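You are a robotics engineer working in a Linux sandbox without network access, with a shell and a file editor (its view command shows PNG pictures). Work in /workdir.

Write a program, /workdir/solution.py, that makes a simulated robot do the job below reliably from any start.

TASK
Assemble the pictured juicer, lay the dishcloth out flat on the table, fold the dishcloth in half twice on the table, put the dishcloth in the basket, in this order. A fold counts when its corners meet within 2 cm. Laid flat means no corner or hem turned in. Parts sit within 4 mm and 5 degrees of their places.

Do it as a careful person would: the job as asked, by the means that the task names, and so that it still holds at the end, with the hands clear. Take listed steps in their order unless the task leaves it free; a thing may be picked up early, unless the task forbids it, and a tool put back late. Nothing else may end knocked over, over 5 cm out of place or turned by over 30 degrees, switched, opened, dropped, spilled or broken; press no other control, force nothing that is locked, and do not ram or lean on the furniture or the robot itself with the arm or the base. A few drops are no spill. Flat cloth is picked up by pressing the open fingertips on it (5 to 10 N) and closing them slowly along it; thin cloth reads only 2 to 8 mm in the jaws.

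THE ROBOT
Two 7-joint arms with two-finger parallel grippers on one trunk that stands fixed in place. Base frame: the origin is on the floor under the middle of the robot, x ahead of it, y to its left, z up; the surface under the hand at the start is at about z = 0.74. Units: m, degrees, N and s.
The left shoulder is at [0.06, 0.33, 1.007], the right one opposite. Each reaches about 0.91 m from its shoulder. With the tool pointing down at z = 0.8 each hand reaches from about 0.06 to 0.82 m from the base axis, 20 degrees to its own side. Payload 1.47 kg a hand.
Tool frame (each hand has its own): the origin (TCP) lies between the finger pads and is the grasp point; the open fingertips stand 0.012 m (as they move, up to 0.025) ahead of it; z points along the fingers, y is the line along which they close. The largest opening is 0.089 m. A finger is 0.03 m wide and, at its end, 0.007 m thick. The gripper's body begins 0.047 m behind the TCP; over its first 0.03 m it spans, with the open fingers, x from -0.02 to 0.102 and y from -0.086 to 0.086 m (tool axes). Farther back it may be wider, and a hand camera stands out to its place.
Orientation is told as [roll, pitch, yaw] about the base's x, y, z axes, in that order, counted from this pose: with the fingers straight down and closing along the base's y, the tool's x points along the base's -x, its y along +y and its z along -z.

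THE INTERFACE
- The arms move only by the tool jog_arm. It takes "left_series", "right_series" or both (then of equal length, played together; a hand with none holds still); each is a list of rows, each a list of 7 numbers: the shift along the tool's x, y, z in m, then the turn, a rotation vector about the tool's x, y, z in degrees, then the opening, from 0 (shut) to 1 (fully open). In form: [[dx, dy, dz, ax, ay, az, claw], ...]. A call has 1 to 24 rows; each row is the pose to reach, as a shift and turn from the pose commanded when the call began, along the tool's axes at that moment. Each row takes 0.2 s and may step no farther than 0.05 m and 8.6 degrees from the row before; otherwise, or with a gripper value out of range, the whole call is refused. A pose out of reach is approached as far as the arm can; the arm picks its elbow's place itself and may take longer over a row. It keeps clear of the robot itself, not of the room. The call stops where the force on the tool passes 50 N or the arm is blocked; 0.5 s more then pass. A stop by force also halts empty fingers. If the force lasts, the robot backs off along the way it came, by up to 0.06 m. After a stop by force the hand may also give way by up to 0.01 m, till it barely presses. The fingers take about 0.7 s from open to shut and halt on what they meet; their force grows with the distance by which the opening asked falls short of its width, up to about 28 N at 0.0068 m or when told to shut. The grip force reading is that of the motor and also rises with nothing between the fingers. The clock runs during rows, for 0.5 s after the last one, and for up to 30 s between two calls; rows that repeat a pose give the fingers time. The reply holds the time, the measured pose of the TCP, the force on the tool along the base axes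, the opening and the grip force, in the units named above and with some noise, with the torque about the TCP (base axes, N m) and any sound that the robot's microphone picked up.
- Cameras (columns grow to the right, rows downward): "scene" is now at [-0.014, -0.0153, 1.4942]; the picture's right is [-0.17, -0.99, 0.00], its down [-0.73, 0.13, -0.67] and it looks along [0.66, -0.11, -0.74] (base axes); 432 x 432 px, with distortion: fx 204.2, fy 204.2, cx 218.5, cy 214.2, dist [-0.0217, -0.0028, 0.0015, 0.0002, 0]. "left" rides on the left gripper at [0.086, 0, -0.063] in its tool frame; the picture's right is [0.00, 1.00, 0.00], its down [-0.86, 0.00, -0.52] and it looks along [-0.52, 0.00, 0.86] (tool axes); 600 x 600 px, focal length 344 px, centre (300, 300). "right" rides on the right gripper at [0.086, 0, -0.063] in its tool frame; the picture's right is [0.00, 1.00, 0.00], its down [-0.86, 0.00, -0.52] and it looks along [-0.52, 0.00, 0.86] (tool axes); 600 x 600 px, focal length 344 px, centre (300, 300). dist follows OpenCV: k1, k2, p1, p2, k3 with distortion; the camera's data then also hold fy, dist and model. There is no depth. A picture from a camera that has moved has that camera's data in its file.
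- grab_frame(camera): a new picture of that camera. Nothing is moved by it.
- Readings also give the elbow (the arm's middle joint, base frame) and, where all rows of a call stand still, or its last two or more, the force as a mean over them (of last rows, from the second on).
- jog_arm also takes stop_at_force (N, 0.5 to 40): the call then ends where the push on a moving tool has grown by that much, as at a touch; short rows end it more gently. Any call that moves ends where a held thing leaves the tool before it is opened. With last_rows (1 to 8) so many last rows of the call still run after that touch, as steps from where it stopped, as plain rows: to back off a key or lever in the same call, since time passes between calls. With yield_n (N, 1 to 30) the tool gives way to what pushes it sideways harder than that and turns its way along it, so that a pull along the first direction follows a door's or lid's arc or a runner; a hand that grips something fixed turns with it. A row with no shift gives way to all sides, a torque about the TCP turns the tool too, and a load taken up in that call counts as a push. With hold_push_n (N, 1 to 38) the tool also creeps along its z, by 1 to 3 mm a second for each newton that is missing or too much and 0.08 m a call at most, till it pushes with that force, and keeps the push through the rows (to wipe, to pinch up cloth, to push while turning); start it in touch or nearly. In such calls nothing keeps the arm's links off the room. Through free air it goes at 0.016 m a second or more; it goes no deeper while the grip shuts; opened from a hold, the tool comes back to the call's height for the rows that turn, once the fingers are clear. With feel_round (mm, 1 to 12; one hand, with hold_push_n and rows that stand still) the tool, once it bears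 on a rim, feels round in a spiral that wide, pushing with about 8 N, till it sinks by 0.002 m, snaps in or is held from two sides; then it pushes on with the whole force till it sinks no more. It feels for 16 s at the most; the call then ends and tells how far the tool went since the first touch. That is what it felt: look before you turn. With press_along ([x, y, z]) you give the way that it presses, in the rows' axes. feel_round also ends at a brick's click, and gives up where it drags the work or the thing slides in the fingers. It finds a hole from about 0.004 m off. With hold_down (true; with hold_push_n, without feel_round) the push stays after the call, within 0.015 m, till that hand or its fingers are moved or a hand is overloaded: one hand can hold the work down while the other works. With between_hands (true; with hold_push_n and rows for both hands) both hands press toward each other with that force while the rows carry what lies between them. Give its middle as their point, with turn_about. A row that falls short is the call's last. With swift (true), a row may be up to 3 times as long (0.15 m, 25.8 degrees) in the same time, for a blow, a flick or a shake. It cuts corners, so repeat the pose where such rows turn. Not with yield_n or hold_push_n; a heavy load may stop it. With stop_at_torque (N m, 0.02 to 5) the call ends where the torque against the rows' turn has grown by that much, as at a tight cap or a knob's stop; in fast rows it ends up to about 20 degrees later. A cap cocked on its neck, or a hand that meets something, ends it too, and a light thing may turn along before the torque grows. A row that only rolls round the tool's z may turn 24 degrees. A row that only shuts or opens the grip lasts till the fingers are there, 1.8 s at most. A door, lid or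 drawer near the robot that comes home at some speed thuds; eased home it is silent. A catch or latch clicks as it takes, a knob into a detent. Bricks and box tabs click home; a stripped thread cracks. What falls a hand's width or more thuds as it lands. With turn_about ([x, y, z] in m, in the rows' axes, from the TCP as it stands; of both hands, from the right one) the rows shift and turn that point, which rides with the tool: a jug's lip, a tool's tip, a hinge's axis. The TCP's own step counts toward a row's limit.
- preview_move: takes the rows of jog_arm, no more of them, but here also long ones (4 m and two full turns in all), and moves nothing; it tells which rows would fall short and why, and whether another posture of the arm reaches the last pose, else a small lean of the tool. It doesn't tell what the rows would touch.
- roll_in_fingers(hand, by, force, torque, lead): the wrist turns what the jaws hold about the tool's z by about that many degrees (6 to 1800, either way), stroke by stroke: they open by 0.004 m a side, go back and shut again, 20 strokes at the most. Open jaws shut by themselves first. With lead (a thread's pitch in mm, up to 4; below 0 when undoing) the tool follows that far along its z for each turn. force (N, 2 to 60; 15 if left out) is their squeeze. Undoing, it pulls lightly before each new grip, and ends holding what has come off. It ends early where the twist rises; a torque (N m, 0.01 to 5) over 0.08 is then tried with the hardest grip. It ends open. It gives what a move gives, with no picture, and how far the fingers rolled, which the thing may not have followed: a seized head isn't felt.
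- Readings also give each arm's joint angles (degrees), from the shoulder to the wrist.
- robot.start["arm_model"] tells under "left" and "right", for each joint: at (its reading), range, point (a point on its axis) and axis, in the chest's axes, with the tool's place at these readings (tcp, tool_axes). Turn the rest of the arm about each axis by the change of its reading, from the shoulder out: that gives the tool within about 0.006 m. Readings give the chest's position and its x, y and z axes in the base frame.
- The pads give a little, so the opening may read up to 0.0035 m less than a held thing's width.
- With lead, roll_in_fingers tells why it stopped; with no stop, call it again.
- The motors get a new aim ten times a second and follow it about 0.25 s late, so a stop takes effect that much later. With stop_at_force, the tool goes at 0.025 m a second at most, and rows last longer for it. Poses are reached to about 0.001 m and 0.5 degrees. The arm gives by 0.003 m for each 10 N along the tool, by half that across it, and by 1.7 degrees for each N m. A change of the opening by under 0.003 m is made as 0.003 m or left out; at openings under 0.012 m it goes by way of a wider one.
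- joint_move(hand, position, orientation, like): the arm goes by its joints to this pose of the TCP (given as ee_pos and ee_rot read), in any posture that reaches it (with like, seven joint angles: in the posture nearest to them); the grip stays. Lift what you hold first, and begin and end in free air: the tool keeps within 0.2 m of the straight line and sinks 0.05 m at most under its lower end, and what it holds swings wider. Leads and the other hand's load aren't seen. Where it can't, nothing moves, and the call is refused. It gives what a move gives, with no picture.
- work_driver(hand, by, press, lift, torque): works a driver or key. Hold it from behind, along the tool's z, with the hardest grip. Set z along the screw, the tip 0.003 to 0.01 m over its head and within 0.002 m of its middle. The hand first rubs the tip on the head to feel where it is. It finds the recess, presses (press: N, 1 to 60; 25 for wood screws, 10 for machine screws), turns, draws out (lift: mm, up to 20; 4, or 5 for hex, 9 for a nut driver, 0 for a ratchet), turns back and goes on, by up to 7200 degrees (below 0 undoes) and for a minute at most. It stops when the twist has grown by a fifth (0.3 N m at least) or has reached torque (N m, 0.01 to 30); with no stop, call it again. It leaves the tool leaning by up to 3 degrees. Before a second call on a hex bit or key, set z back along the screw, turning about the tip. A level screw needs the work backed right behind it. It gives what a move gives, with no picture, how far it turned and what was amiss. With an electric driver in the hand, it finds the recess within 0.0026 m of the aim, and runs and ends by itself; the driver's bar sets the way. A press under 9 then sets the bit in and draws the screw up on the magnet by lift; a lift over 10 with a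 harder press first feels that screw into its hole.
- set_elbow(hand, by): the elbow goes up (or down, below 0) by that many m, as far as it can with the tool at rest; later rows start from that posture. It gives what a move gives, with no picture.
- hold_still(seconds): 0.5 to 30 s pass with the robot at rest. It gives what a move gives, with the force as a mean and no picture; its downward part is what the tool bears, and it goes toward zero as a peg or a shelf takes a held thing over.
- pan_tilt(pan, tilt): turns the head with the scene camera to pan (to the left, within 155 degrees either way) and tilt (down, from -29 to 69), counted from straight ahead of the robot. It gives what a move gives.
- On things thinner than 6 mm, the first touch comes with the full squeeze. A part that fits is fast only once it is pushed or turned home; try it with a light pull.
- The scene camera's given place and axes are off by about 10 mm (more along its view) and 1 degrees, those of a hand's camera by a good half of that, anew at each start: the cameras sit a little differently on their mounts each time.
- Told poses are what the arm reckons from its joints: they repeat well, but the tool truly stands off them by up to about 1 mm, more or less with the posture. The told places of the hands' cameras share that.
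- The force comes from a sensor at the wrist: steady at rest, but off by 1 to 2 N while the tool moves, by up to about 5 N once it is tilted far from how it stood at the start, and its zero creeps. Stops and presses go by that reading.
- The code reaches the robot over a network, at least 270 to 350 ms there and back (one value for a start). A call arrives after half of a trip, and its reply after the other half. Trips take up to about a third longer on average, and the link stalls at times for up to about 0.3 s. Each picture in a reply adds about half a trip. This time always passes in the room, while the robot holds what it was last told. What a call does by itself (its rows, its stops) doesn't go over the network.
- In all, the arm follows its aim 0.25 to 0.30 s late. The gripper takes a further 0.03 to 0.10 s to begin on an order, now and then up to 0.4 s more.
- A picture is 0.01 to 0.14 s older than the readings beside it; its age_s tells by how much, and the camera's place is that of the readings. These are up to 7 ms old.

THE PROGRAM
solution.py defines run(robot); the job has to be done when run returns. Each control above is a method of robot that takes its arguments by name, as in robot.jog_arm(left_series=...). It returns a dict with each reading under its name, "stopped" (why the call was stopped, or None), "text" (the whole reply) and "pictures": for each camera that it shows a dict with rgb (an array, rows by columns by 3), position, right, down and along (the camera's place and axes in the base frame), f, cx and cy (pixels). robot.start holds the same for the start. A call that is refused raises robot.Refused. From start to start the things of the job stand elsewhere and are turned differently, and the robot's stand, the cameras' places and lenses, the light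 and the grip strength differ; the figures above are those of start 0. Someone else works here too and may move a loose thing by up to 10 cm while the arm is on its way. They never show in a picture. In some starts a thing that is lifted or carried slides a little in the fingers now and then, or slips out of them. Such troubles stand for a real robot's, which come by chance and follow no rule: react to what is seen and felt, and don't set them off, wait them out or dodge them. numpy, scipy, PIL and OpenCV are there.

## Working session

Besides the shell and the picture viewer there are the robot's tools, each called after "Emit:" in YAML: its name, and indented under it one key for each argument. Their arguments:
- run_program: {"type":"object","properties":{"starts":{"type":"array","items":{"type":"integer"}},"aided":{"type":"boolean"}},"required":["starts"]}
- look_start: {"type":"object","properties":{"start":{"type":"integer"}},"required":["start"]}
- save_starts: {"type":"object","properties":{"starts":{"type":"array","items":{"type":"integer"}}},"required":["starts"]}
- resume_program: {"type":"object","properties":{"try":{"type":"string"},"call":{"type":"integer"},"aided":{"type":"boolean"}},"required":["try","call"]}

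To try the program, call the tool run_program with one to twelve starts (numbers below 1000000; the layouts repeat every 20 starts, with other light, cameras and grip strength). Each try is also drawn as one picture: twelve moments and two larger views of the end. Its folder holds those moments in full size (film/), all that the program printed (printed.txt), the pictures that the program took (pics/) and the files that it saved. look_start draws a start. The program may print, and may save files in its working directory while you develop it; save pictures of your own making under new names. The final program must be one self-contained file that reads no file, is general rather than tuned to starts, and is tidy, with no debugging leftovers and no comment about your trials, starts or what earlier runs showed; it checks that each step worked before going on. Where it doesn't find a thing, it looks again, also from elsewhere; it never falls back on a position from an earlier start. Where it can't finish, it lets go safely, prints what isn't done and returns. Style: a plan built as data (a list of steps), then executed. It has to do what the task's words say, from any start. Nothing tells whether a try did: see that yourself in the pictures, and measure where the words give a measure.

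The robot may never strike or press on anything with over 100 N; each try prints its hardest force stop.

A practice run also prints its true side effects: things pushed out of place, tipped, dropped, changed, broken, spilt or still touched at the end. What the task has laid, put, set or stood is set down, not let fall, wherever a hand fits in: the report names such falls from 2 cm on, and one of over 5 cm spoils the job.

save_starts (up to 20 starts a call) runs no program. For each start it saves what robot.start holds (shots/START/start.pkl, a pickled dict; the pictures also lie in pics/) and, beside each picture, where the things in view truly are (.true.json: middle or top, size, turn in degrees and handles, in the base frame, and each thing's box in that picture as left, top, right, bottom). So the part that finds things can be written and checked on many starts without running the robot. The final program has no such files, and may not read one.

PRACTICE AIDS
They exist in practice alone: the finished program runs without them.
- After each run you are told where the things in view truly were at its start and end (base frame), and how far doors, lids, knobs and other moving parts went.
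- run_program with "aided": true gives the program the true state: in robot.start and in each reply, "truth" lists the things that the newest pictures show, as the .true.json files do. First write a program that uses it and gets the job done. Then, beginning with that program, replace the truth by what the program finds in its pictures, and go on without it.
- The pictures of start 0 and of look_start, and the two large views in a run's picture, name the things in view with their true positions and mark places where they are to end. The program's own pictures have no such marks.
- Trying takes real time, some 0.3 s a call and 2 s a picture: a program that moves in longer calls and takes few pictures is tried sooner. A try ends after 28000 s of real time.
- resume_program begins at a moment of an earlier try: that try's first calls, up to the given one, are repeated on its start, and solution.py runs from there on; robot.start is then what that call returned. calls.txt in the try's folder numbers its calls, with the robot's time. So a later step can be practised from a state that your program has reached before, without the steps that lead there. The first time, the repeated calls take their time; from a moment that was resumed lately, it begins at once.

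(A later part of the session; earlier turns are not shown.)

```bash
cd /workdir && sed -n 1,330p src/e_cloth.py
```

```text
# ---------------------------------------------------------------- handling the cloth

PINCH_OPENING = 0.042
PINCH_FORCE = 8
PINCH_PITCHES = (0, 6, -6, 12, -12, 18, -18)
PINCH_DEPTH = -0.005
CORNER_INSETS = (0.011, 0.024, 0.04, 0.055)
FLAP = PINCH_OPENING + PINCH_DEPTH
JUICER_SHAPE = ((0.095, TABLE + 0.11), (0.068, TABLE + 0.15), (0.03, TABLE + 0.18))
SHELF_FRONT = 0.27
HANG_HEIGHT = TABLE + 0.39
TRAILS = {"left": ((0.15, -0.27), (0.15, -0.03)), "right": ((0.15, -0.43), (0.15, -0.03))}
RIDGE_INSET = 0.016
RIDGE_RISE = ((-0.03, 0.056), (-0.06, 0.104), (-0.09, 0.136), (-0.12, 0.147))
RIDGE_FALL = ((-0.075, 0.13), (-0.035, 0.102), (-0.005, 0.065), (0.015, 0.028), (0.025, 0.012))
SLIDE_OPENING = 0.05
SLIDE_INSET = 0.095
BESIDE_BASE = -0.53
OVERHANG = 0.027
SCOOP_DEPTH = 0.021
SCOOP_LEAN = 45
SCOOP_PATH = ((-0.06, 0.03), (-0.06, -0.04), (-0.007, -0.04), (-0.006, 0.0))
STOW_LEANS = (4, 30)


@dataclass(frozen=True)
class Pinch:
    """The open hand's pose on the cloth, and how it shifts as the fingers shut."""
    tool: np.ndarray
    draw: np.ndarray


def hem_pinch(hem, inward, yaw, depth, lean, pitch):
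    """A pinch that draws the outer finger in from `depth` inside a hem, at a yaw near the given one."""
    yaw += wrap(bearing(across(inward)) - yaw, 180)
    tool = tips_at(hem + (depth + PINCH_OPENING / 2) * inward, TABLE + FINGER_WIDTH / 2 * abs(toward(pitch)[1]),
                   yaw, pitch * toward(yaw) + lean * inward, PINCH_OPENING)
    return Pinch(tool, PINCH_OPENING / 2 * inward)


def tips_of(tool, opening=0.0):
    """A tool's pose, moved to the middle between its fingertips."""
    return tool + np.r_[tip_ahead(opening) * axes_of(tool)[:, 2], 0, 0, 0]


def laying_curve(drop, room, power=1.4):
    """How far back and how high a hand passes so that hanging cloth comes to lie behind it.

    What `room` there is beyond the cloth's `drop` goes into drawing it along, first and last.
    """
    angles, last = np.linspace(0, math.pi / 2, 15), np.clip((room - drop) / 2, 0, 0.025)
    run = min(room, drop)
    curve = np.c_[last + run * (1 - np.sin(angles) ** (2 / power)), (drop - 0.02) * np.cos(angles) ** (2 / power)]
    return np.vstack([(room, curve[0, 1]), curve, (0, 0)])


class Cloth:
    """The dishcloth, its basket, and both hands' work on them."""

    def __init__(self, body, juicer):
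        self.body, self.juicer = body, juicer
        self.outline = self.basket = self.basket_home = self.edge = self.end = None
        self.pinches, self.tried, self.perch = {}, [], 0.0

    # Looking

    def search(self):
        """Find the cloth, the basket and the table's near right corner from high above."""
        self.body.park("left")
        views = survey(self.body, "right", CLOTH_SURVEY)
        self.basket = find_basket(views, (0.75, -0.3), (0.22, 0.25))
        self.basket_home = self.basket_home or self.basket
        self.edge, self.end = table_corner(views)
        log("table", self.edge, self.end)
        self.outline = Outline(views, (0.45, -0.3), step=0.002)

    def views_of(self, xy, *stations):
        """Pictures by the right hand from stations (shift, slant), with the left hand out of the way."""
        if self.body.aim["left"][1] < 0.3:
            self.body.park("left")
        tools = [viewpoint(np.r_[xy + shift, TABLE], 0.46, 180, slant) for shift, slant in stations]
        return self.body.survey("right", map(self.body.arms["right"].nearest, tools))

    def look(self):
        """Measure the cloth's outline from two sides; look farther afield if it is not to be seen."""
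        for _ in range(3):
            views = self.views_of(self.outline.centre, ((-0.1, -0.08), 15), ((-0.1, 0.08), 31))
            try:
                self.outline = Outline(views, self.outline.centre)
            except Trouble:
                self.search()
                continue
            log("look", SPY.outline(self.outline))
            if self.outline.whole:
                return self.outline
        raise Trouble("the dishcloth is not to be seen as a whole")

    def corner_below(self, hand, corner):
        """A corner as the hovering hand sees it."""
        seen = Outline([self.body.look(hand)], corner.place, half=0.1).same_as(corner)
        log("below", hand, corner.place, seen is not corner and (seen.place, round(seen.quality, 2)), SPY.cloth())
        return seen

    # Pinching

    def clearance(self, tool, opening):
        """The hand's distance from the juicer, the basket and the shelf at the table's end."""
        points = hand_points(tool, opening)
        radial = np.linalg.norm(points[:, :2] - self.juicer.seen[STAND].foot[:2], axis=1)
        gaps = [np.maximum(radial - radius, points[:, 2] - top) for radius, top in JUICER_SHAPE]
        gaps.append(np.maximum(self.basket.distance(points[:, :2]), points[:, 2] - BASKET_RIM - 0.005))
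        gaps.append(np.maximum(points[:, 1] - self.end + 0.01, self.edge + SHELF_FRONT - points[:, 0]))
        return float(np.min(gaps))

    def plan_corner(self, hand, corner, yaw, depth=PINCH_DEPTH, lean=2):
        """A pinch with room and reach on that side of a corner which runs along the yaw, or None."""
        arm = self.body.arms[hand]
        hem, side = sorted((corner.onward, corner.backward), key=lambda way: -abs(way @ toward(yaw)))
        inward = across(hem) * np.sign(across(hem) @ side)
        for deeper, inset, pitch in itertools.product((0, 0.01, 0.02), CORNER_INSETS, PINCH_PITCHES):
            if pitch * toward(yaw) @ hem > 0:
                inset += 0.01  # The fingertips touch with that edge alone which is next to the corner.
            pinch = hem_pinch(corner.place + inset * hem, inward, yaw, depth + deeper, lean, pitch)
            if (not arm.strain(pinch.tool) and not arm.strain(shifted(pinch.tool, z=0.08))
                    and self.clearance(pinch.tool, PINCH_OPENING) > 0.004 and self.body.reaches(hand, pinch.tool)):
                return pinch
        return None

    def hover(self, hand, tool, opening=PINCH_OPENING, elbow_out=0.0):
        body, level = self.body, self.juicer.level()
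        if elbow_out:
            body.swing(hand, body.arms[hand].nearest(at_height(tool, level + 0.05)), elbow_out)
        body.travel(hand, shifted(tool, z=0.08), level, opening)

    def pinch(self, pinches):
        """Press the open fingertips on the cloth and shut them slowly; tell whether they all hold it."""
        body, shares = self.body, np.r_[np.zeros(7), np.linspace(0, 1, 12)]
        self.pinches.update(pinches)
        body.follow({hand: [shifted(pinch.tool, z=0.04), shifted(pinch.tool, z=0.012)]
                     for hand, pinch in pinches.items()}, step=0.02)
        body.follow({hand: [np.r_[shifted(body.aim[hand], share * pinch.draw), (1 - share) * PINCH_OPENING]
                            for share in shares] for hand, pinch in pinches.items()},
                    wait=2, hold_push_n=PINCH_FORCE, press_along=(-UP @ axes_of(body.aim[min(pinches)])).tolist())
        self.perch = max(body.tool(hand)[2] - pinch.tool[2] for hand, pinch in pinches.items())
        for _ in range(2):
            if not body.follow({hand: [np.r_[shifted(pinch.tool, pinch.draw, 0.012), 0]]
                                for hand, pinch in pinches.items()}, wait=1):
                break
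        log("pinched", [(hand, body.width(hand)) for hand in pinches], SPY.cloth())
        if all(map(self.holds, pinches)):
            return True
        body.follow({hand: [np.r_[body.aim[hand], PINCH_OPENING]] for hand in pinches}, wait=3)
        body.follow({hand: [shifted(pinch.tool, z=0.08)] for hand, pinch in pinches.items()})
        return False

    def holds(self, hand):
        return self.body.opening[hand] == 0 and 0.0007 < self.body.width(hand) < 0.02

    def take_corner(self, hand, corner, yaw, elbow_out=0.0):
        """Look at a corner from close by and pinch it; try deeper, or leaning if a finger rested on a ridge."""
        self.hover(hand, self.plan_corner(hand, corner, yaw).tool, elbow_out=elbow_out)
        depth, lean = PINCH_DEPTH, 2
        for _ in range(3):
            corner = self.corner_below(hand, corner)
            pinch = self.plan_corner(hand, corner, yaw, depth, lean)
            if not pinch:
                break
            if self.pinch({hand: pinch}):
                return
            if self.perch > 0.004:
                lean = min(lean + math.degrees(self.perch / PINCH_OPENING), 16)
            else:
                depth, lean = depth + 0.007, 2
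        raise Trouble(f"the {hand} hand has not got hold of the dishcloth")

    # Carrying

    def tips(self, hand):
        return tips_of(self.body.aim[hand])

    def holding_pose(self, hand, tips):
        return self.body.arms[hand].leaning(tips[:2], tips[2], tips[5], tips[3:5])

    def carry(self, ways, **options):
        """Lead the fingertips that hold the cloth through poses."""
        self.body.follow({hand: [self.holding_pose(hand, tips) for tips in way] for hand, way in ways.items()},
                         **options)
        stopped = str(self.body.reading["stopped"])
        if not all(map(self.holds, ways)) or "left the tool" in stopped:
            raise Trouble("the dishcloth has slipped from a hand")
        if "blocked" in stopped or "passed its limit" in stopped:
            raise Trouble("a hand is held up with the dishcloth")

    def hem_ways(self, span, direction, middles):
        """Both hands' ways as they hold a hem that runs in a direction; one behind the other, they lean apart."""
        ways = {"left": [], "right": []}
        for *middle, z in middles:
            apart = ramp(direction, -90, -20) * ramp(z, TABLE + 0.06, TABLE + 0.28)
            near, far = (middle + side * span / 2 * toward(direction) for side in (-1, 1))
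            ways["left"].append(pose(near, z, direction + 180, (0, -60 * apart * ramp(-near[1], 0.02, 0.35))))
            ways["right"].append(pose(far, z, direction + 180, (15 * apart, 30 * apart)))
        return ways

    def smooth_out(self, outwards):
        """Let go by pressing on the table and pushing the hem outward with the leading finger."""
        body, shares = self.body, np.r_[np.zeros(4), np.linspace(0, 1, 12)]
        body.follow({hand: [np.r_[shifted(body.aim[hand], opening / 2 * way), opening]
                            for opening in shares * PINCH_OPENING] for hand, way in outwards.items()},
                    wait=1, hold_push_n=4)
        body.follow({hand: [shifted(body.aim[hand], z=0.06)] for hand in outwards}, step=0.015)
        log("released", SPY.cloth())

    def let_go(self, ways, opening, stroke=0.0):
        """Open with the trailing finger still, so that what was held tips over, and stroke that flat."""
        body = self.body
        body.follow({hand: [np.r_[shifted(body.aim[hand], shift * way), opening]
                            for shift in (opening / 2, opening / 2 + stroke)] for hand, way in ways.items()}, step=0.004)
        body.follow({hand: [shifted(body.aim[hand], z=0.06)] for hand in ways}, step=0.02)
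        log("released", SPY.cloth())

    def outward(self, hand):
        """Where the side of the hand is that was outside the hem as it pinched."""
        pinch = self.pinches[hand]
        return -toward(bearing(pinch.draw) + self.body.aim[hand][5] - pinch.tool[5])

    def put_down(self):
        """Trail what a hand still holds onto the table, and let go of it."""
        body, keeper = self.body, next(filter(self.holds, reversed(HANDS)), None)
        for hand in HANDS:
            if hand != keeper:
                body.grip(hand, max(body.opening[hand], PINCH_OPENING))
                body.park(hand)
        if keeper:
            if self.tips(keeper)[2] > TABLE + 0.1:
                self.trail(keeper)
            self.lead(keeper, pose(self.tips(keeper), TABLE + 0.008, body.aim[keeper][5]))
            body.grip(keeper, PINCH_OPENING)
            body.move(keeper, shifted(body.aim[keeper], z=0.06), step=0.02)
        log("released", SPY.cloth())

    def lead(self, hand, *way):
        """Lead one hand's fingertips through poses, or as near to them as it gets."""
        self.body.move(hand, *(self.body.arms[hand].nearest(self.holding_pose(hand, tips)) for tips in way), step=0.03)

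    def trail(self, hand):
        """Draw the cloth that hangs from one hand out on the table."""
        start, end = (self.place() + shift for shift in TRAILS[hand])
        yaw, way = self.body.aim[hand][5], unit(end - start)
        self.lead(hand, *(pose(end - back * way, TABLE + 0.008 + up, yaw)
                          for back, up in laying_curve(0.4, length(end - start))))

    # Spreading

    def place(self):
        """The near left corner of the place where the cloth is to lie."""
        return np.array([self.edge + 0.012, min(self.juicer.seen[STAND].foot[1] - 0.125, -0.04)])

    def can_take(self, hem):
        yaw = bearing(hem.left.place - hem.right.place)
        return self.plan_corner("left", hem.left, yaw) and self.plan_corner("right", hem.right, yaw)

    def best_hem(self):
        """The two spots that most surely share a hem and that the hands can take, or None."""
        choices = []
        for *pair, merit in self.outline.likely_hems():
            left, right = sorted(pair, key=lambda spot: spot.place @ toward(-45))
            places, apart = np.r_[left.place, right.place], length(left.place - right.place)
            merit *= left.quality * right.quality * ramp(apart, 0.14, 0.2) * ramp(apart, 0.415, 0.402)
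            choices.append((merit * 0.5 ** sum(length(places - each) < 0.06 for each in self.tried), Hem(left, right)))
        for merit, hem in sorted(choices, key=lambda choice: -choice[0]):
            if merit > 0.004 and self.can_take(hem):
                log("side", round(merit, 3), hem.left.place, hem.left.sense, hem.right.place, hem.right.sense)
                self.tried.append(np.r_[hem.left.place, hem.right.place])
                return hem
        return None

    def span(self):
        return length(self.tips("right")[:3] - self.tips("left")[:3])

    def tension(self):
        """How hard the hem pulls the hands together."""
        self.body.reading = self.body.robot.hold_still(seconds=0.5)
        return (self.body.force("left") - self.body.force("right")) @ unit(
            self.tips("right")[:3] - self.tips("left")[:3]) / 2

    def hang(self, direction):
        """Lift the cloth by both hands and draw its hem taut; tell how far apart they are."""
        middle, span = np.r_[self.place() + (0.17, -0.12), HANG_HEIGHT], min(self.span() - 0.01, 0.3)
        gaps = self.basket.distance(self.outline.points)
        away = 0.06 * (gaps.min() < 0.01) * unit(self.outline.points[gaps.argmin()] - self.basket.centre)
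        self.carry({hand: [at_height(shifted(self.tips(hand), away), TABLE + up) for up in (0.03, 0.1)] + way
                    for hand, way in self.hem_ways(span, direction, [middle]).items()}, step=0.03, wait=3)
        slack = self.tension()
        log("hung", span, slack, SPY.cloth())
        for _ in range(5):
            self.carry(self.hem_ways(0.42, direction, [middle]), stop_at_force=3, step=0.01)
            pull = self.tension() - slack
            log("stretched", self.span(), pull, SPY.cloth())
            if pull > 1 or self.span() > 0.41:
                break
        return self.span() - pull / 600 - 0.002

    def shake_out(self, hem):
        """Take the cloth by two spots of a hem, let it hang and lay it down again."""
        direction = bearing(hem.right.place - hem.left.place)
        crowded = direction > -70 or not hem.long
        self.take_corner("right", hem.right, direction + 180, elbow_out=0.18 * crowded)
        if crowded:
            tips = self.tips("right")
            self.carry({"right": [pose(tips, TABLE + 0.03, tips[5], (0, 30 * ramp(tips[1] - self.end, 0.1, 0.25)))]})
        self.take_corner("left", hem.left, direction + 180)
        span, corner = self.hang(np.clip(direction, -90, -20)), self.place()
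        if hem.long or span > 0.31:
            direction, way, (wide, long) = -90, toward(180), CLOTH_SIZE
        else:
            direction, way, (long, wide) = 0, toward(90), CLOTH_SIZE
            corner[0] = max(self.edge - 0.02, 0.2)
        middle = corner + (span / 2 + hem.share * (wide - span)) * toward(direction)
        end = np.r_[middle - FLAP * way, TABLE + 0.008]
        most = long + 0.05 if direction else min(long + 0.05, end[1] - self.end - 0.1)
        for room in np.arange(most, long - 0.15, -0.01):
            middles = [end + np.r_[-back * way, up] for back, up in laying_curve(long - FLAP, room)]
            ways = self.hem_ways(span, direction, [middles[0] + 0.04 * UP, *middles])
            if not self.body.arms["left"].strain(self.holding_pose("left", ways["left"][0])):
                break
        self.carry({hand: way[:1] for hand, way in ways.items()}, step=0.03, wait=4)
        log("over", room, SPY.cloth())
        self.carry({hand: way[1:] for hand, way in ways.items()}, step=0.045)
```

```bash
cd /workdir && sed -n 330,600p src/e_cloth.py; cat src/f_plan.py
```

```text
        self.carry({hand: way[1:] for hand, way in ways.items()}, step=0.045)
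        log("laid", SPY.cloth())
        if direction and self.outward("right") @ way < 0:
            self.let_go(dict.fromkeys(HANDS, way), PINCH_OPENING, FLAP + 0.016)
        else:
            self.smooth_out(dict.fromkeys(HANDS, way))

    def draw_out(self):
        """Lift the cloth with the right hand, by a corner if one can be had, and trail it onto the table."""
        for corner in sorted(self.outline.corners, key=lambda corner: -corner.quality):
            yaw = 180 + wrap(bearing(corner.onward), 180)
            if self.plan_corner("right", corner, yaw):
                log("draw", corner.place)
                self.take_corner("right", corner, yaw)
                self.carry({"right": [at_height(self.tips("right"), HANG_HEIGHT)]}, step=0.03)
                return self.put_down()
        raise Trouble("no corner of the dishcloth can be taken")

    def look_at_basket(self):
        views = self.views_of(self.basket.centre, ((0, -0.08), -10), ((0, 0.08), -15))
        self.basket = find_basket(views, self.basket.centre, 0.13)
        return views

    def move_basket(self, goal):
        """Take the basket by the long side of its rim that leads the way, and slide it to a new place."""
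        log("nudge", goal)
        body, side = self.body, np.sign(goal.centre[0] - self.basket.centre[0]) * (BASKET_SIZE[1] / 2 - 0.004)
        start, end = (pose(each.centre + side * toward(each.yaw + 90), BASKET_RIM - 0.014, each.yaw + 180)
                      for each in (self.basket, goal))
        tool = self.holding_pose("right", start)
        self.hover("right", tool)
        if not body.move("right", shifted(tool, z=0.03), tool, stop_at_force=6):
            body.grip("right", 0, rows=4)
            log("rim", body.width("right"))
            body.move("right", tool + end - start, step=0.006)
            body.grip("right", PINCH_OPENING, rows=3)
        body.move("right", shifted(body.aim["right"], z=0.06))
        self.look_at_basket()

    def make_room(self):
        """Look at the basket, and slide it back as far as it stands in the flat cloth's place."""
        self.look_at_basket()
        lack = self.place()[0] + CLOTH_SIZE[1] + 0.04 - self.basket.front()
        if lack > 0.01:
            self.move_basket(replace(self.basket, centre=self.basket.centre + (lack, 0)))

    def iron(self, spot, way):
        """Hold the cloth down at a spot with one finger, and stroke it some way with the other."""
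        tools = [tips_at(spot, TABLE + 0.001, bearing(way) + side) for side in (90, 270)]
        for tool in sorted(tools, key=lambda tool: abs(self.body.arms["right"].roll(tool))):
            stroked = shifted(tool, PINCH_OPENING / 2 * way)
            if (min(self.clearance(tool, 0.0), self.clearance(stroked, PINCH_OPENING)) > 0.004
                    and self.body.reaches("right", tool, stroked)):
                self.hover("right", tool, 0.0)
                self.body.move("right", shifted(tool, z=0.008), step=0.02)
                return self.smooth_out({"right": way})

    def lies_flat(self):
        """Look at the cloth; where it is flat but for curled corners, stroke those outward first."""
        curls = self.look().curls(CLOTH_SIZE)
        for corner, way, cut in curls:
            log("iron", corner, cut)
            self.iron(corner - min(2 * cut + 0.014, 0.05) * way, way)
        outline = self.look() if curls else self.outline
        return (outline.is_rectangle(CLOTH_SIZE, 0.014, 0.01) and min(corner.quality for corner in outline.quad) > 0.4
                and outline.points[:, 0].min() > self.edge - 0.012)

    def spread(self):
        """Shake the cloth out until it is seen to lie flat.

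        The far long hem is preferred: laid down at the near side, it is turned over and can be stroked flat.
        """
        self.look()
        for count in range(14):
            hem = self.outline.far_hem(0.03 + 0.012 * ((count + 2) % 3))
            log("far", hem and (hem.left.place, hem.right.place, hem.share, bool(self.can_take(hem))))
            if not (hem and self.can_take(hem)):
                hem = self.best_hem()
            try:
                self.shake_out(hem) if hem else self.draw_out()
            except Trouble:
                log("SLIP", sys.exc_info()[1])
                self.put_down()
            self.make_room()
            if self.lies_flat():
                return
        raise Trouble("the dishcloth does not lie flat")

    # Folding

    def fold_lengthwise(self):
        """Pinch up the middle line with both hands, let the halves hang and lay them down together."""
        left, right = self.outline.ends(toward(-90))
        along = unit(right - left)
        away, yaw = across(along), bearing(-along)
        spots = {"right": right - RIDGE_INSET * along, "left": left + RIDGE_INSET * along}
        pinches = {hand: Pinch(tips_at(spot, TABLE, yaw, opening=PINCH_OPENING), np.zeros(2))
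                   for hand, spot in spots.items()}
        for hand, pinch in pinches.items():
            if self.clearance(pinch.tool, PINCH_OPENING) < 0.004:
                raise Trouble("there is no room beside the dishcloth")
            self.hover(hand, pinch.tool)
            if not self.outline.shows_in(self.body.look(hand)):
                raise Trouble("the dishcloth has moved")
        if not self.pinch(pinches):
            raise Trouble("the hands have not got hold of the dishcloth")
        for path, step, wait in ((RIDGE_RISE, 0.02, 5), (RIDGE_FALL, 0.0495, 1)):
            self.carry({hand: [pose(spot + out * away, TABLE + up, yaw) for out, up in path]
                        for hand, spot in spots.items()}, step=step, wait=wait)
            log("ridge", SPY.cloth())
        self.let_go(dict.fromkeys(HANDS, away), 0.03, 0.026)
        if not self.look().is_rectangle(CLOTH_SIZE / (1, 2), (0.016, 0.014), (0.012, 0.008)):
            raise Trouble("the corners of the first fold do not meet")

    def slide(self, end, way, goal, goal_way):
        """Press on the folded cloth behind an end that points some way, and lead that end to a goal."""
        body, path = self.body, []
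        start, stop = end - SLIDE_INSET * way, goal - SLIDE_INSET * goal_way
        twist = wrap(bearing(goal_way) - bearing(way))
        tool = tips_at(start, TABLE + 0.004, 90 + wrap(bearing(goal_way), 180) - twist, opening=SLIDE_OPENING)
        self.hover("right", tool, SLIDE_OPENING)
        if not self.outline.shows_in(body.look("right")):
            raise Trouble("the dishcloth has moved")
        for share in np.linspace(0, 1, 9)[1:]:
            place = start + share * (stop - start)
            rim = place + (self.outline.points - start) @ turn(-share * twist * UP)[:2, :2]
            back = sum(self.basket.distance(rim - (each, 0)).min() < 0.003 for each in np.arange(10) * 0.003) * 0.003
            path.append(pose(place - start - (back, 0), 0, share * twist))
        body.move("right", shifted(tool, z=0.008), step=0.02)
        body.move("right", body.aim["right"], wait=9, hold_push_n=4)
        body.move("right", *(body.aim["right"] + shift for shift in path), step=0.012, hold_push_n=4)
        body.move("right", shifted(body.aim["right"], z=0.06))
        log("slid", SPY.cloth())

    def turn_to_edge(self):
        """Turn the strip until it lies straight, with its right end at the table's edge beside the base."""
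        tail, head = self.outline.ends(toward(-90))
        long, goal = length(head - tail), np.array([self.edge - 0.008, max(BESIDE_BASE, self.end + 0.083)])
        lane = unit((long, max(goal[1], self.end + 0.11) - goal[1]))
        self.slide(head, unit(head - tail), goal - 0.01 * lane, -lane)
        self.outline.centre = goal + (long / 2, 0.03)
        for attempt in range(3):
            far_right, far_left = (corner.place for corner in self.look().quad[2:])
            if attempt and self.outline.is_rectangle((CLOTH_SIZE[1] / 2, long), 0.016, 0.012):
                return
            self.slide((far_left + far_right) / 2, across(unit(far_right - far_left)), goal + long * lane, lane)
        raise Trouble("the dishcloth does not lie straight at the table's edge")

    def jut_out(self):
        """Pull the near end over the table's edge; tell where the two ends are then."""
        tail, head = self.outline.ends(toward(180))
        way = unit(head - tail)
        shift = way * (self.edge - OVERHANG - head[0]) / way[0]
        self.slide(head, way, head + shift, way)
        log("jut", tail + shift, head + shift)
        return tail + shift, head + shift

    def scoop(self, tail, head):
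        """Take the end that juts out between the fingers, from below and above; tell how deep they hold it."""
        body, inward = self.body, unit(tail - head)
        brink = head + inward * (self.edge - head[0]) / inward[0]

        def jaws(low, opening):
            onward, up = low + opening / 2 * toward(SCOOP_LEAN)
            return np.r_[tips_at(brink + onward * inward, TABLE + up, bearing(inward) + 90, SCOOP_LEAN * inward,
                                 opening), opening]

        way = [jaws(low, 0.085) for low in SCOOP_PATH]
        body.travel("right", way[0][:6], TABLE + 0.16, 0.085)
        SPY.snap()
        if body.move("right", *way[1:], step=0.012):
            body.move("right", *way[1::-1], step=0.012)
            raise Trouble("the right hand is held up at the table's edge")
        body.move("right", *(jaws(SCOOP_PATH[-1], opening) for opening in np.linspace(0.085, 0, 10)), wait=3)
        log("scooped", body.width("right"), SPY.cloth())
        SPY.snap()
        if not self.holds("right"):
            raise Trouble("the right hand has not got hold of the dishcloth")
        return length(brink - head) + SCOOP_PATH[-1][0]

    def fold_across(self):
        """Take one end at the table's edge and lay it over onto the other."""
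        self.turn_to_edge()
        tail, head = self.jut_out()
        depth, inward = self.scoop(tail, head), unit(tail - head)
        start = self.tips("right")
        end = pose(tail - (depth + 0.003) * inward, TABLE + 0.01, start[5], -15 * inward)
        self.carry({"right": [shifted(start + share * (end - start), z=0.12 * math.sin(share * math.pi) ** 0.8)
                              for share in (1 - np.cos(np.linspace(0, 3.14, 15)[1:])) / 2]}, step=0.02, wait=1)
        log("over", SPY.cloth())
        SPY.snap()
        self.let_go({"right": inward}, PINCH_OPENING)
        SPY.snap()
        self.outline.centre = (3 * tail + head) / 4
        if not self.look().is_rectangle(CLOTH_SIZE[::-1] / 2, (0.014, 0.016), (0.014, 0.008)):
            raise Trouble("the corners of the second fold do not meet")

    # Stowing

    def basket_way(self, depth):
        """Poses that trail the hanging cloth over the basket's left end, pitched no more than the reach needs.

        The fingers lean toward the cloth's free end, so that its layers are bent little and keep together.
        """
        drop, arm = CLOTH_SIZE[0] / 2 - depth, self.body.arms["right"]
        for pitch in range(0, 27, 3):
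            lengthwise, way = (toward(self.basket.yaw + angle) for angle in (0, 0.55 * pitch))
            end = self.basket.centre + (0.08 - depth) * lengthwise - (pitch / 2000, 0)
            hang = drop * toward(pitch)[0] + CLOTH_SIZE[1] / 4 * toward(pitch)[1]
            poses = [pose(end - back * way, BASKET_FLOOR + 0.015 + up, bearing(way) + 270,
                          pitch * across(way) - np.interp(up, (0, 0.13), STOW_LEANS) * lengthwise)
                     for back, up in laying_curve(hang + 0.004, 0.2)]
            if not any(arm.strain(tips_at(tips, tips[2], tips[5], tips[3:5])) for tips in poses[9:]):
                break
        log("basket way", pitch, 1)
        return [shifted(poses[0], z=0.045), *poses], way, pitch

    def fetch_basket(self):
        """Look at the basket, and draw it a little nearer and straighter if it is hard to reach."""
        self.look_at_basket()
        if self.basket_way(SCOOP_DEPTH)[2] > 9:
            home = self.basket_home
            self.move_basket(Basket(home.centre - 0.04 * toward(self.body.arms["right"].heading(home.centre)),
                                    home.yaw + np.clip(-100 - home.yaw, -25, 0)))

    def stow(self):
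        """Take the folded cloth by its creased end and lay it in the basket, trailing it over the rim."""
        ends = self.jut_out()
        self.fetch_basket()
        laying, way, _ = self.basket_way(self.scoop(*ends))
        start, rise = self.tips("right"), laying[0][2] - TABLE
        lifting = [pose(start[:2] + (back, 0), start[2] + up, start[5], start[3:5] * (1 - up / rise))
                   for back, up in laying_curve(rise, 0.13)[::-1]]
        self.carry({"right": [*lifting, laying[0]]}, step=0.02, wait=3)
        log("over", SPY.cloth())
        SPY.snap()
        self.carry({"right": laying[1:]}, step=0.03)
        log("laid", SPY.cloth())
        SPY.snap()
        self.let_go({"right": way}, 0.03, 0.01)
        SPY.snap()
        self.outline = Outline(self.look_at_basket(), self.basket.centre)
        log("look", SPY.outline(self.outline))
        log("stowed", self.basket.distance(self.outline.points).max())
        if self.basket.distance(self.outline.points).max() > 0.01:
            raise Trouble("the dishcloth is not in the basket")


# ---------------------------------------------------------------- the plan

SPREAD = "lay the dishcloth out flat"
SETBACKS = 5


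@dataclass(frozen=True)
class Step:
    """An action that raises Trouble unless it has worked; in that case, how to let go and where to go back to."""
    goal: str
    action: Callable
    let_go: Callable
    back_to: str = ""


def make_plan(body, juicer, cloth):
    return [
        Step("find the juicer's parts", juicer.search, juicer.put_back),
        Step("true up the left camera", juicer.true_up, juicer.put_back),
        *(Step(f"fit the {fitting.part.name}", partial(juicer.fit, fitting), juicer.put_back) for fitting in FITTINGS),
        Step("find the dishcloth and the basket", cloth.search, juicer.put_back),
        Step(SPREAD, cloth.spread, cloth.put_down),
        Step("fold the dishcloth once", cloth.fold_lengthwise, cloth.put_down, back_to=SPREAD),
        Step("fold the dishcloth again", cloth.fold_across, cloth.put_down, back_to=SPREAD),
        Step("put the dishcloth in the basket", cloth.stow, cloth.put_down, back_to=SPREAD),
        Step("take the hands clear", partial(body.park, "right"), cloth.put_down),
    ]


def execute(plan, troubles):
    """Work through the steps; tell which are not done."""
    goals, count, setbacks = [step.goal for step in plan], 0, 0
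    while count < len(plan) and setbacks <= SETBACKS:
        step = plan[count]
        try:
            log("STEP", step.goal)
            step.action()
            count += 1
        except troubles as trouble:
            print(f"could not {step.goal}: {trouble}")
            log("TROUBLE", trouble)
            with suppress(*troubles):
                step.let_go()
            count, setbacks = goals.index(step.back_to or step.goal), setbacks + 1
    return goals[count:]


def run(robot):
    body = Body(robot)
    juicer = Juicer(body)
    undone = execute(make_plan(body, juicer, Cloth(body, juicer)), (Trouble, robot.Refused))
    print("not done: " + "; ".join(undone) if undone else "done")
```

```bash
cd /workdir && cat src/b_parts.py src/c_juicer.py
```

```text
# ---------------------------------------------------------------- finding the juicer's parts

TRAY = TABLE + 0.004


@dataclass(frozen=True)
class Part:
    """A round part.  Its rings are given by radius and height over its foot, in mm.

    edges are (radius, height, weight); a weight below zero marks a ring of radial slots.
    patches are (colour, radius, height, weight); below zero, the colour must be absent.
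    """
    name: str
    radius: float
    height: float
    edges: tuple
    patches: tuple


STAND = Part("stand", 0.066, 0.028,
             ((59.5, 27.5, 0.35), (53.25, 27, 0.25), (65, 12, 0.2), (66, 0, 0.2), (51, 16, 0.2)),
             (("green", 56, 28, 0.4), ("green", 62, 14, 0.4), ("green", 76, 14, -0.8)))
CUP = Part("cup", 0.0555, 0.075, ((55.5, 75, 0.4), (52, 74.5, 0.4), (47, 5, 0.3), (50, 0.5, 0.3)),
           (("pale", 20, 5, 0.2),))
STRAINER = Part("strainer", 0.06, 0.026,
                ((60.25, 15.5, 0.3), (50.25, 25.5, 0.2), (53.25, 25, 0.15), (46.75, 4, 0.1),
                 (36, 4, -0.35)),
                (("pale", 20, 4, 0.15), ("pale", 56, 16, 0.15)))
SIEVE = Part("sieve", 0.045, 0.026, ((45.25, 2, 0.45), (31, 2.5, 0.45), (38.25, 3, -0.1)),
             (("orange", 32.5, 2, 0.3), ("orange", 43.5, 2, 0.3), ("orange", 20, 2, -0.3),
              ("orange", 54, 2, -0.3)))
LIME = Part("lime cone", 0.019, 0.034, ((19.25, 8, 0.8), (8, 26.5, 0.1), (2, 33.5, 0.1)),
            (("green", 14, 15, 0.4), ("green", 3, 30, 0.2), ("green", 27, 8, -0.6)))
LEMON = Part("lemon cone", 0.029, 0.054, ((29, 10, 0.85), (2, 54, 0.15)),
             (("yellow", 23, 20, 0.4), ("yellow", 8, 42, 0.2), ("yellow", 39, 8, -0.6)))
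DOME = Part("dome", 0.0595, 0.069,
            ((59, 30.5, 0.35), (39.75, 51, 0.3), (12, 54, 0.4), (5, 68.5, 0.2)),
            (("pale", 25, 51, 0.2),))
GRIP = Part("grip", 0.0145, 0.023, ((15, 15, 0.45), (12.25, 22, 0.55)),
            (("yellow", 10, 23, 0.6), ("yellow", 23, 15, -0.6)))
PARTS = (STAND, LEMON, SIEVE, LIME, GRIP, STRAINER, DOME, CUP)


@dataclass(frozen=True)
class Sighting:
    """The middle of a part's foot, its lean as a rotation vector, and how well it fitted."""
    foot: np.ndarray
    score: float = 0.0
    tilt: tuple = (0.0, 0.0)

    @property
    def axes(self):
        return turn([*self.tilt, 0.0])


def circle(count):
    angles = np.linspace(0, 2 * np.pi, count, endpoint=False)
    return np.column_stack([np.cos(angles), np.sin(angles), np.zeros(count)])


def ring_kernels(radius, step):
    """Filters that average along a ring: plainly, and against its doubled normal angle."""
    reach = math.ceil(radius / step) + 1
    x, y = np.mgrid[-reach:reach + 1, -reach:reach + 1]
    weight = np.maximum(0, 1 - abs(np.hypot(x, y) - radius / step))
    weight, angle = weight / weight.sum(), np.arctan2(x, y)
    return [(weight * wave).astype(np.float32) for wave in (1, np.cos(2 * angle), np.sin(2 * angle))]


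def scan_rings(part, views, foot, reach, step=0.0015, taken=()):
    """The place within reach of a foot, and at its height, where the part fits best.

    It does not stand in the places that are taken, given as (foot, radius).
    """
    margin = part.radius + 0.014
    grid = Map(foot, np.add(reach, margin), step)
    total, count = 0, 0
    for view in views:
        score = 0
        for radius, z, weight in part.edges:
            field = edge_field(grid.of(view, view.light, foot[2] + z / 1000), 0.02)
            _, cosine, sine = ring_kernels(radius / 1000, step)
            score += weight * (cv2.filter2D(field[..., 0], -1, cosine)
                               + cv2.filter2D(field[..., 1], -1, sine))
        for colour, radius, z, weight in part.patches:
            seen = grid.of(view, view.colours[colour], foot[2] + z / 1000)
            score += weight * cv2.filter2D(seen, -1, ring_kernels(radius / 1000, step)[0])
        unhidden = grid.of(view, view.unhidden, foot[2] + part.height / 2)
        shown = cv2.blur(unhidden, (2 * round(part.radius / step) + 1,) * 2) ** 2
        total, count = total + shown * score, count + shown
    scores = np.where((abs(grid.xy - foot[:2]) <= reach).all(2), total / (count + 0.3), -1)
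    for other, radius in taken:
        scores[np.linalg.norm(grid.xy - other[:2], axis=2) < radius] = -1
    return Sighting(np.r_[grid.peak(scores), foot[2]], float(scores.max()))


def fit_rings(part, views, guess, free=2):
    """Lay the part's rings on the edges in the views.

    Two free numbers fit its place, three also its height and five also its lean.
    """
    spokes = circle(90)
    radii, heights, weights = np.array(part.edges, float).T
    rings = (radii[:, None, None] * spokes + heights[:, None, None] * UP) / 1000
    scale = np.array([0.001, 0.001, 0.001, 1.0, 1.0])
    numbers = np.r_[guess.foot, guess.tilt] / scale

    def score(values, fields):
        values = np.r_[values, numbers[free:]] * scale
        points = rings @ turn([*values[3:], 0.0]).T + values[:3]
        total = 0.0
        for view, field in zip(views, fields):
            pixels = view.pixels(points)
            run = np.roll(pixels, 1, 1) - np.roll(pixels, -1, 1)
            angle = 2 * np.arctan2(run[..., 0], -run[..., 1])
            edge = view.sample(field, points)
            total += weights @ (edge[..., 0] * np.cos(angle) + edge[..., 1] * np.sin(angle)).mean(1)
        return total / len(views)

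    for blur, stride in ((2.0, 1.5), (0.6, 0.4)):
        fields = [cv2.GaussianBlur(view.edges, (0, 0), blur) for view in views]
        simplex = numbers[:free] + stride * np.vstack([np.zeros(free), np.eye(free)])
        best = minimize(lambda values: -score(values, fields), numbers[:free], method="Nelder-Mead",
                        options={"initial_simplex": simplex, "xatol": 0.04, "fatol": 1e-3})
        numbers[:free] = best.x
    numbers *= scale
    return Sighting(numbers[:3], -float(best.fun), tuple(numbers[3:].tolist()))


def best_bearing(views, images, seen, points, weights):
    """The turn about a part's axis at which weighted points (mm) meet the highest values."""
    angles = np.arange(-180, 180, 0.5)
    places = np.einsum("tab,pb->tpa", turn(angles[:, None] * UP), np.array(points) / 1000)
    places = places @ seen.axes.T + seen.foot
    score = 0
    for view, image in zip(views, images):
        shown = view.sample(view.unhidden, places).min(1) > 0.9
        if shown.any():
            values = view.sample(image, places) @ weights
            score += np.where(shown, values - np.median(values[shown]), 0)
    return float(angles[np.argmax(score)])


def handle_bearing(views, cup):
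    """Where the cup's white handle points."""
    path = ((62, 64), (68, 64), (74, 63), (80, 60), (84, 52), (85, 44))
    points = [(r, side, z) for side in (-2, 2, -13, 13) for r, z in path]
    images = [view.light[..., 2].copy() for view in views]
    return best_bearing(views, images, cup, points, np.repeat([1, 1, -1, -1], len(path)))


def tab_bearing(views, sieve):
    """Where one of the sieve's two upright tabs stands."""
    points = list(itertools.product((-43, -40, -37, -34, 34, 37, 40, 43), (-1, 1), (9, 14, 19, 24)))
    images = [np.clip(view.tint[0], 0.3, 0.9) for view in views]
    return best_bearing(views, images, sieve, points, np.ones(len(points)))


def support(part, views, seen):
    """The height of what a part stands on: the bare table or the tray."""
    around = np.r_[seen.foot[:2], TABLE] + circle(36) * (part.radius + 0.012)
    wood, pale = (sum(view.sample(view.colours[name], around).sum() for view in views)
                  for name in ("wood", "pale"))
    return TABLE if wood > pale else TRAY


# ---------------------------------------------------------------- assembling the juicer

@dataclass(frozen=True)
class Fitting:
    """How a part is taken and where it sits.

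    The fingertips reach down to `tips` over its foot and `aside` from its axis, around a
    spot `width` thick.  Seated, its foot is `seat` over the foot of `base`, the part that
    centres it, and has `play` to either side.  It wedges in over the last `taper` of the way.
    """
    part: Part
    base: Part
    seat: float
    tips: float
    width: float
    aside: float = 0.0
    play: float = 0.0
    taper: float = 0.0
    clicks: bool = False


CUP_TAPER = 4.5
HANDLE_BEARING = -90.0
PITCHES = (0, 7, -7, 14, -14)
PART_SURVEY = (((0.45, 0.3), 0.46, 40, 31), ((0.48, 0.25), 0.42, 90, 10), ((0.45, 0.35), 0.42, 180, 0),
               ((0.5, 0.1), 0.46, 180, -20), ((0.45, 0.15), 0.42, 260, 10))
CLOTH_SURVEY = (((0.36, -0.5), 0.42, 180, 0), ((0.45, -0.3), 0.42, 180, 0), ((0.6, -0.15), 0.47, 180, -25),
                ((0.5, -0.1), 0.42, 100, 10), ((0.5, -0.15), 0.42, 260, 10), ((0.55, -0.1), 0.48, 320, 31))


def survey(body, hand, stations):
    return body.survey(hand, [viewpoint((*xy, TABLE), *rest) for xy, *rest in stations])


def hand_points(tool, opening):
    """Points on the outside of the fingers and under the gripper's body."""
    body = itertools.product(np.linspace(-0.02, 0.102, 7), np.linspace(-0.05, 0.05, 5), [-0.047])
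    return np.vstack([*finger_points(opening), *body]) @ axes_of(tool).T + tool[:3]


def carried(tool, start, end, twist=0.0):
    """The tool pose that takes a held part from one sighting to another, twisted on its axis."""
    change = end.axes @ turn(twist * UP) @ start.axes.T
    return pose_of(end.foot + change @ (tool[:3] - start.foot), change @ axes_of(tool))


class Juicer:
    """The parts, where they were last seen, and the left hand's work on them."""

    def __init__(self, body):
        self.body = body
        self.seen, self.homes, self.stack, self.views = {}, {}, [STAND], []
        self.handle, self.load = HANDLE_BEARING, None

    # Looking

    def search(self):
        """Find the stand and the loose parts from high above."""
        self.body.park("right")
        self.views, taken = survey(self.body, "left", PART_SURVEY), []
        for part in PARTS:
            if part is STAND or part not in self.stack:
                seen = scan_rings(part, self.views, np.array([0.5, 0.22, TRAY]), (0.3, 0.44), 0.002, taken)
                log("search", part.name, seen, SPY.foot(part))
                if seen.score > 0.5 or part not in self.seen:
                    taken.append((seen.foot, part.radius))
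                    self.note(part, replace(seen, foot=np.r_[seen.foot[:2], support(part, self.views, seen)]))

    def note(self, part, seen):
        """Remember where a part is; the parts that are assembled move together."""
        shift = np.r_[(seen.foot - self.seen.get(part, seen).foot)[:2], 0]
        if part in self.stack and length(shift) > 0.004:
            for other in self.stack:
                self.seen[other] = replace(self.seen[other], foot=self.seen[other].foot + shift)
        self.seen[part] = seen
        if self.is_loose(part):
            self.homes[part] = seen

    def is_loose(self, part):
        return self.seen[part].foot[2] < TRAY + 0.002

    def from_above(self, part, rolls=(0, 45, -45, 90, -90)):
        """A picture from as straight above a part as the arm can get."""
        body, target = self.body, self.seen[part].foot + part.height * UP
        inward = body.arms["left"].heading(target) + 180
        for slant, roll in itertools.product((0, 15, 30), rolls):
            tool = viewpoint(target, 0.19, inward + roll, slant)
            if body.reaches("left", tool, at_height(tool, max(tool[2], self.level()))):
                self.travel(tool, FULL_OPENING)
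                return body.look("left")
        raise Trouble(f"the {part.name} is out of reach")

    def true_up(self):
        """Shift the left camera's mount so that the stand is seen in one place from all sides."""
        terms, feet = [], []
        for roll in (100, -100, 0):
            view = self.from_above(STAND, (roll, roll / 2, 0))
            seen = fit_rings(STAND, [view], scan_rings(STAND, [view], self.seen[STAND].foot, 0.008))
            terms.append(np.c_[np.eye(2), -view.axes[:2, :2]])
            feet.append(seen.foot[:2] - self.seen[STAND].foot[:2])
        terms, feet = np.vstack([*terms, np.diag([0, 0, 0.2, 0.2])]), np.r_[np.ravel(feet), np.zeros(4)]
        answer = np.linalg.lstsq(terms, feet)[0]
        log("true_up", answer, terms @ answer - feet)
        if abs(terms @ answer - feet).max() < 0.001:
            self.body.cameras["left"][0][:2] += answer[2:]

    def locate(self, part):
        """Measure a part from above; look farther afield if it has gone."""
        for _ in range(4):
            view, foot = self.from_above(part), self.seen[part].foot
            near = scan_rings(part, [view], foot, 0.008)
            log("locate", part.name, near, SPY.foot(part))
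            if near.score > 0.58:
                self.note(part, fit_rings(part, [view], near))
                return view
            taken = [(seen.foot, other.radius) for other, seen in self.seen.items()
                     if other is not part and not (part in self.stack and other in self.stack)]
            far = scan_rings(part, [view], foot, 0.14, 0.002, taken)
            log("  far", far)
            if far.score < 0.55:
                self.search()
            elif part in self.stack:
                self.note(part, far)
            else:
                self.note(part, replace(far, foot=np.r_[far.foot[:2], support(part, [view], far)]))
        raise Trouble(f"the {part.name} is not to be seen standing anywhere")

    # Moving

    def top(self, parts):
        return max(self.seen[part].foot[2] + part.height for part in parts)

    def level(self):
        """The height at which the empty hand clears all parts."""
        return self.top(self.seen) + 0.06

    def travel(self, goal, opening=None, hanging=0.0):
        """Take the left hand to a pose, over all the parts on the way."""
        self.body.travel("left", goal, self.level() + hanging, opening)

    def clearance(self, part, tool, opening):
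        points, least = hand_points(tool, opening), 0.015
        for other, seen in self.seen.items():
            if other is not part:
                radius = 0.092 if other is CUP else other.radius
                beside = np.linalg.norm(points[:, :2] - seen.foot[:2], axis=1) - radius
                least = min(least, np.maximum(beside, points[:, 2] - seen.foot[2] - other.height).min())
        return least

    def grasps(self, fitting, views):
        """Ways to take an upright part, as (side, yaw, lean, yaw at its seat)."""
        part, level = fitting.part, np.zeros(2)
        if part is CUP:
            handle = handle_bearing(views, self.seen[part])
            return [(handle + 180, handle + flip, toward(handle) * CUP_TAPER, HANDLE_BEARING + flip)
                    for flip in (-90, 90)]
        if part is SIEVE:
            tab = tab_bearing(views, self.seen[part])
            return [(side, side, level, self.handle + 180) for side in (tab, tab + 180)]
        return [(0, yaw, level, self.handle + 180) for yaw in range(0, 360, 15)]

    def choose_grasp(self, fitting, views, opening):
        """The reachable grasp with the most room, and the hand's yaw at the part's seat."""
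        part, arm, choices = fitting.part, self.body.arms["left"], []
        for (side, yaw, lean, seat_yaw), pitch in itertools.product(self.grasps(fitting, views), PITCHES):
            tips = fitting.tips + FINGER_WIDTH / 2 * abs(toward(pitch)[1])
            tool = tips_at(fitting.aside * toward(side), tips, yaw, lean + pitch * toward(yaw), fitting.width)
            tool = carried(tool, Sighting(np.zeros(3)), self.seen[part])
            rolls = abs(arm.roll(tool)) + abs(arm.roll(pose(self.seen[STAND].foot, 0, seat_yaw)))
            camera_to_leaflet = max(0.3, -toward(yaw)[0]) * (part is SIEVE)
            merit = (self.clearance(part, tool, opening) - 0.02 * camera_to_leaflet - 1e-5 * rolls
                     - 0.001 * abs(pitch))
            choices.append((merit, tool, seat_yaw))
        for _, tool, seat_yaw in sorted(choices, key=lambda choice: -choice[0]):
            if self.body.reaches("left", tool, at_height(tool, self.level() + fitting.tips)):
                return tool, seat_yaw
        raise Trouble(f"the {part.name} is out of reach")

    def holds(self, fitting):
        return -0.0033 < self.body.width("left") - fitting.width < 0.0022

    def let_go(self, fitting, seen):
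        body = self.body
        body.grip("left", fitting.width + 0.008, rows=2)
        self.seen[fitting.part], self.load = seen, None
        body.move("left", at_height(body.aim["left"], seen.foot[2] + fitting.part.height + 0.045))

    def take(self, fitting):
        """Grasp a part and lift it; tell how it is held, or None if that has not worked."""
        body, part = self.body, fitting.part
        above = self.locate(part)
        seen, opening = self.seen[part], fitting.width + (0.022 if fitting.width < 0.02 else 0.014)
        tool, _ = self.choose_grasp(fitting, [above, *self.views], opening)
        self.travel(at_height(tool, seen.foot[2] + part.height + 0.085), FULL_OPENING)
        slanted = body.look("left")
        again = fit_rings(part, [slanted], seen)
        log("take", seen, again, SPY.foot(part))
        if again.score < 0.4 or length(again.foot - seen.foot) > 0.004:
            return None
        tool, seat_yaw = self.choose_grasp(fitting, [above, slanted], opening)
        body.settle("left", np.r_[at_height(tool, max(tool[2], seen.foot[2] + part.height + 0.034)), opening])
        if body.move("left", tool, stop_at_force=6):
            return None
        body.grip("left", 0, rows=4)
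        if not self.holds(fitting):
            body.grip("left", opening)
            return None
        grasp = body.tool("left")
        if not fitting.aside:
            closing = axes_of(grasp)[:, 1]
            seen = replace(seen, foot=seen.foot - closing * (closing @ (seen.foot - grasp[:3])))
        log("held", seen, SPY.foot(part))
        self.load = fitting, carried(grasp, seen, self.homes[part])
        body.move("left", shifted(body.aim["left"], z=0.02), step=0.01)
        return grasp, seen, seat_yaw

    def seat_of(self, fitting):
        """Where a part belongs: on its base, and as near the stand's axis as its play allows."""
        foot = self.seen[fitting.base].foot + fitting.seat * UP
        off = (self.seen[STAND].foot - foot)[:2]
        return Sighting(foot + np.r_[unit(off) * min(length(off), fitting.play), 0])

    def lower(self, seat, force=4):
        """Lower the held part till it bears; tell how far short of its seat that is."""
        self.body.move("left", shifted(seat, z=-0.008), stop_at_force=force, step=0.003)
        return self.body.tool("left")[2] - seat[2]

    def insert(self, fitting, seat):
        """Lower the held part into its seat, feeling for it if it lands on a rim."""
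        body, slack = self.body, 0.004 if fitting.clicks else 0.0025
        short = self.lower(seat)
        log("touch", round(short * 1000, 1), SPY.foot(fitting.part), SPY.foot(fitting.base))
        if slack < short < fitting.taper and self.holds(fitting):
            short = self.lower(seat, force=9)
            log("pushed", round(short * 1000, 1), SPY.foot(fitting.part), SPY.foot(fitting.base))
        if slack < short < 0.03 and self.holds(fitting):
            body.move("left", body.aim["left"], wait=3, hold_push_n=9, feel_round=5)
            body.move("left", shifted(body.aim["left"], z=0.003))
            short = self.lower(at_height(body.aim["left"], seat[2]))
            log("felt", round(short * 1000, 1), SPY.foot(fitting.part), SPY.foot(fitting.base))
        return -0.004 < short < slack and self.holds(fitting)

    def put(self, fitting, grasp, held, seat_yaw):
        """Set the held part in its seat, or back where it stood if it does not go in."""
        body, goal = self.body, self.seat_of(fitting)
        seat = carried(grasp, held, goal, seat_yaw - grasp[5])
        over = shifted(seat, z=self.top(self.stack) - goal.foot[2] + 0.022)
        self.travel(over, hanging=fitting.tips)
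        body.settle("left", over)
        if self.holds(fitting) and self.insert(fitting, seat):
            self.let_go(fitting, goal)
            return True
        self.put_back()
        return False

    def put_back(self):
        """Set a part that is still in the hand back where it stood."""
        if self.load and self.holds(self.load[0]):
            fitting, tool = self.load
            with suppress(Trouble):
                self.travel(shifted(tool, z=0.035), hanging=fitting.tips + 0.015)
            self.lower(tool)
            self.let_go(fitting, self.homes[fitting.part])
        self.load = None

    def press(self, fitting):
        """Press a part home with the shut fingertips; tell whether it is home."""
        body, seen = self.body, self.seen[fitting.part]
        tool = tips_at(seen.foot, seen.foot[2] + fitting.part.height, body.aim["left"][5])
        for force in (28, 36):
            self.travel(shifted(tool, z=0.03), 0.0)
            body.settle("left", shifted(tool, z=0.01))
            body.move("left", shifted(tool, z=-0.016), stop_at_force=force, step=0.002)
            clicked, short = body.heard_click(), body.tool("left")[2] - tool[2]
            log("press", round(short * 1000, 1), clicked, SPY.foot(fitting.part))
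            body.move("left", shifted(tool, z=0.02))
            if clicked:
                return True
        return abs(short) < 0.002

    def sits(self, fitting):
        """Whether the part is seen level in its place."""
        part, goal = fitting.part, self.seen[fitting.base].foot + fitting.seat * UP
        view = self.from_above(part)
        seen = self.seen[part] = fit_rings(part, [view], scan_rings(part, [view], goal, 0.012))
        log("sits", seen, SPY.foot(part), "\n   fit5", fit_rings(part, [view], seen, 5))
        if part is CUP:
            self.handle = handle_bearing([view], seen)
        if part in (SIEVE, LIME, LEMON):
            strainer = fit_rings(STRAINER, [view], self.seen[STRAINER])
            log("   strainer", strainer, SPY.foot(STRAINER))
            self.note(STRAINER, strainer)
            goal[:2] = strainer.foot[:2]
        return seen.score > 0.5 and length(seen.foot - goal) < 0.004

    def fit(self, fitting):
        """Put one part on the juicer."""
        log("=====", fitting.part.name)
        for attempt in range(6):
            if (attempt or fitting.base is STAND) and self.is_loose(fitting.part):
                self.locate(self.stack[-1])
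            taken = self.take(fitting)
            if (taken and self.put(fitting, *taken) and (not fitting.clicks or self.press(fitting))
                    and self.sits(fitting)):
                self.stack.append(fitting.part)
                return
            log("RETRY", SPY.foot(fitting.part))
        raise Trouble(f"the {fitting.part.name} does not sit in its place")


FITTINGS = (
    Fitting(CUP, STAND, seat=0.016, tips=0.05, width=0.0056, aside=0.0507, taper=0.009),
    Fitting(STRAINER, CUP, seat=0.063, tips=0.006, width=0.01, play=0.001),
    Fitting(SIEVE, STRAINER, seat=0.004, tips=0.007, width=0.004, aside=0.03, play=0.0005),
    Fitting(LIME, STRAINER, seat=0.004, tips=0.005, width=0.038, clicks=True),
    Fitting(LEMON, LIME, seat=0.0, tips=0.005, width=0.058),
    Fitting(DOME, STRAINER, seat=0.016, tips=0.0555, width=0.012, play=0.001),
    Fitting(GRIP, DOME, seat=0.0545, tips=0.006, width=0.029, clicks=True),
)
```

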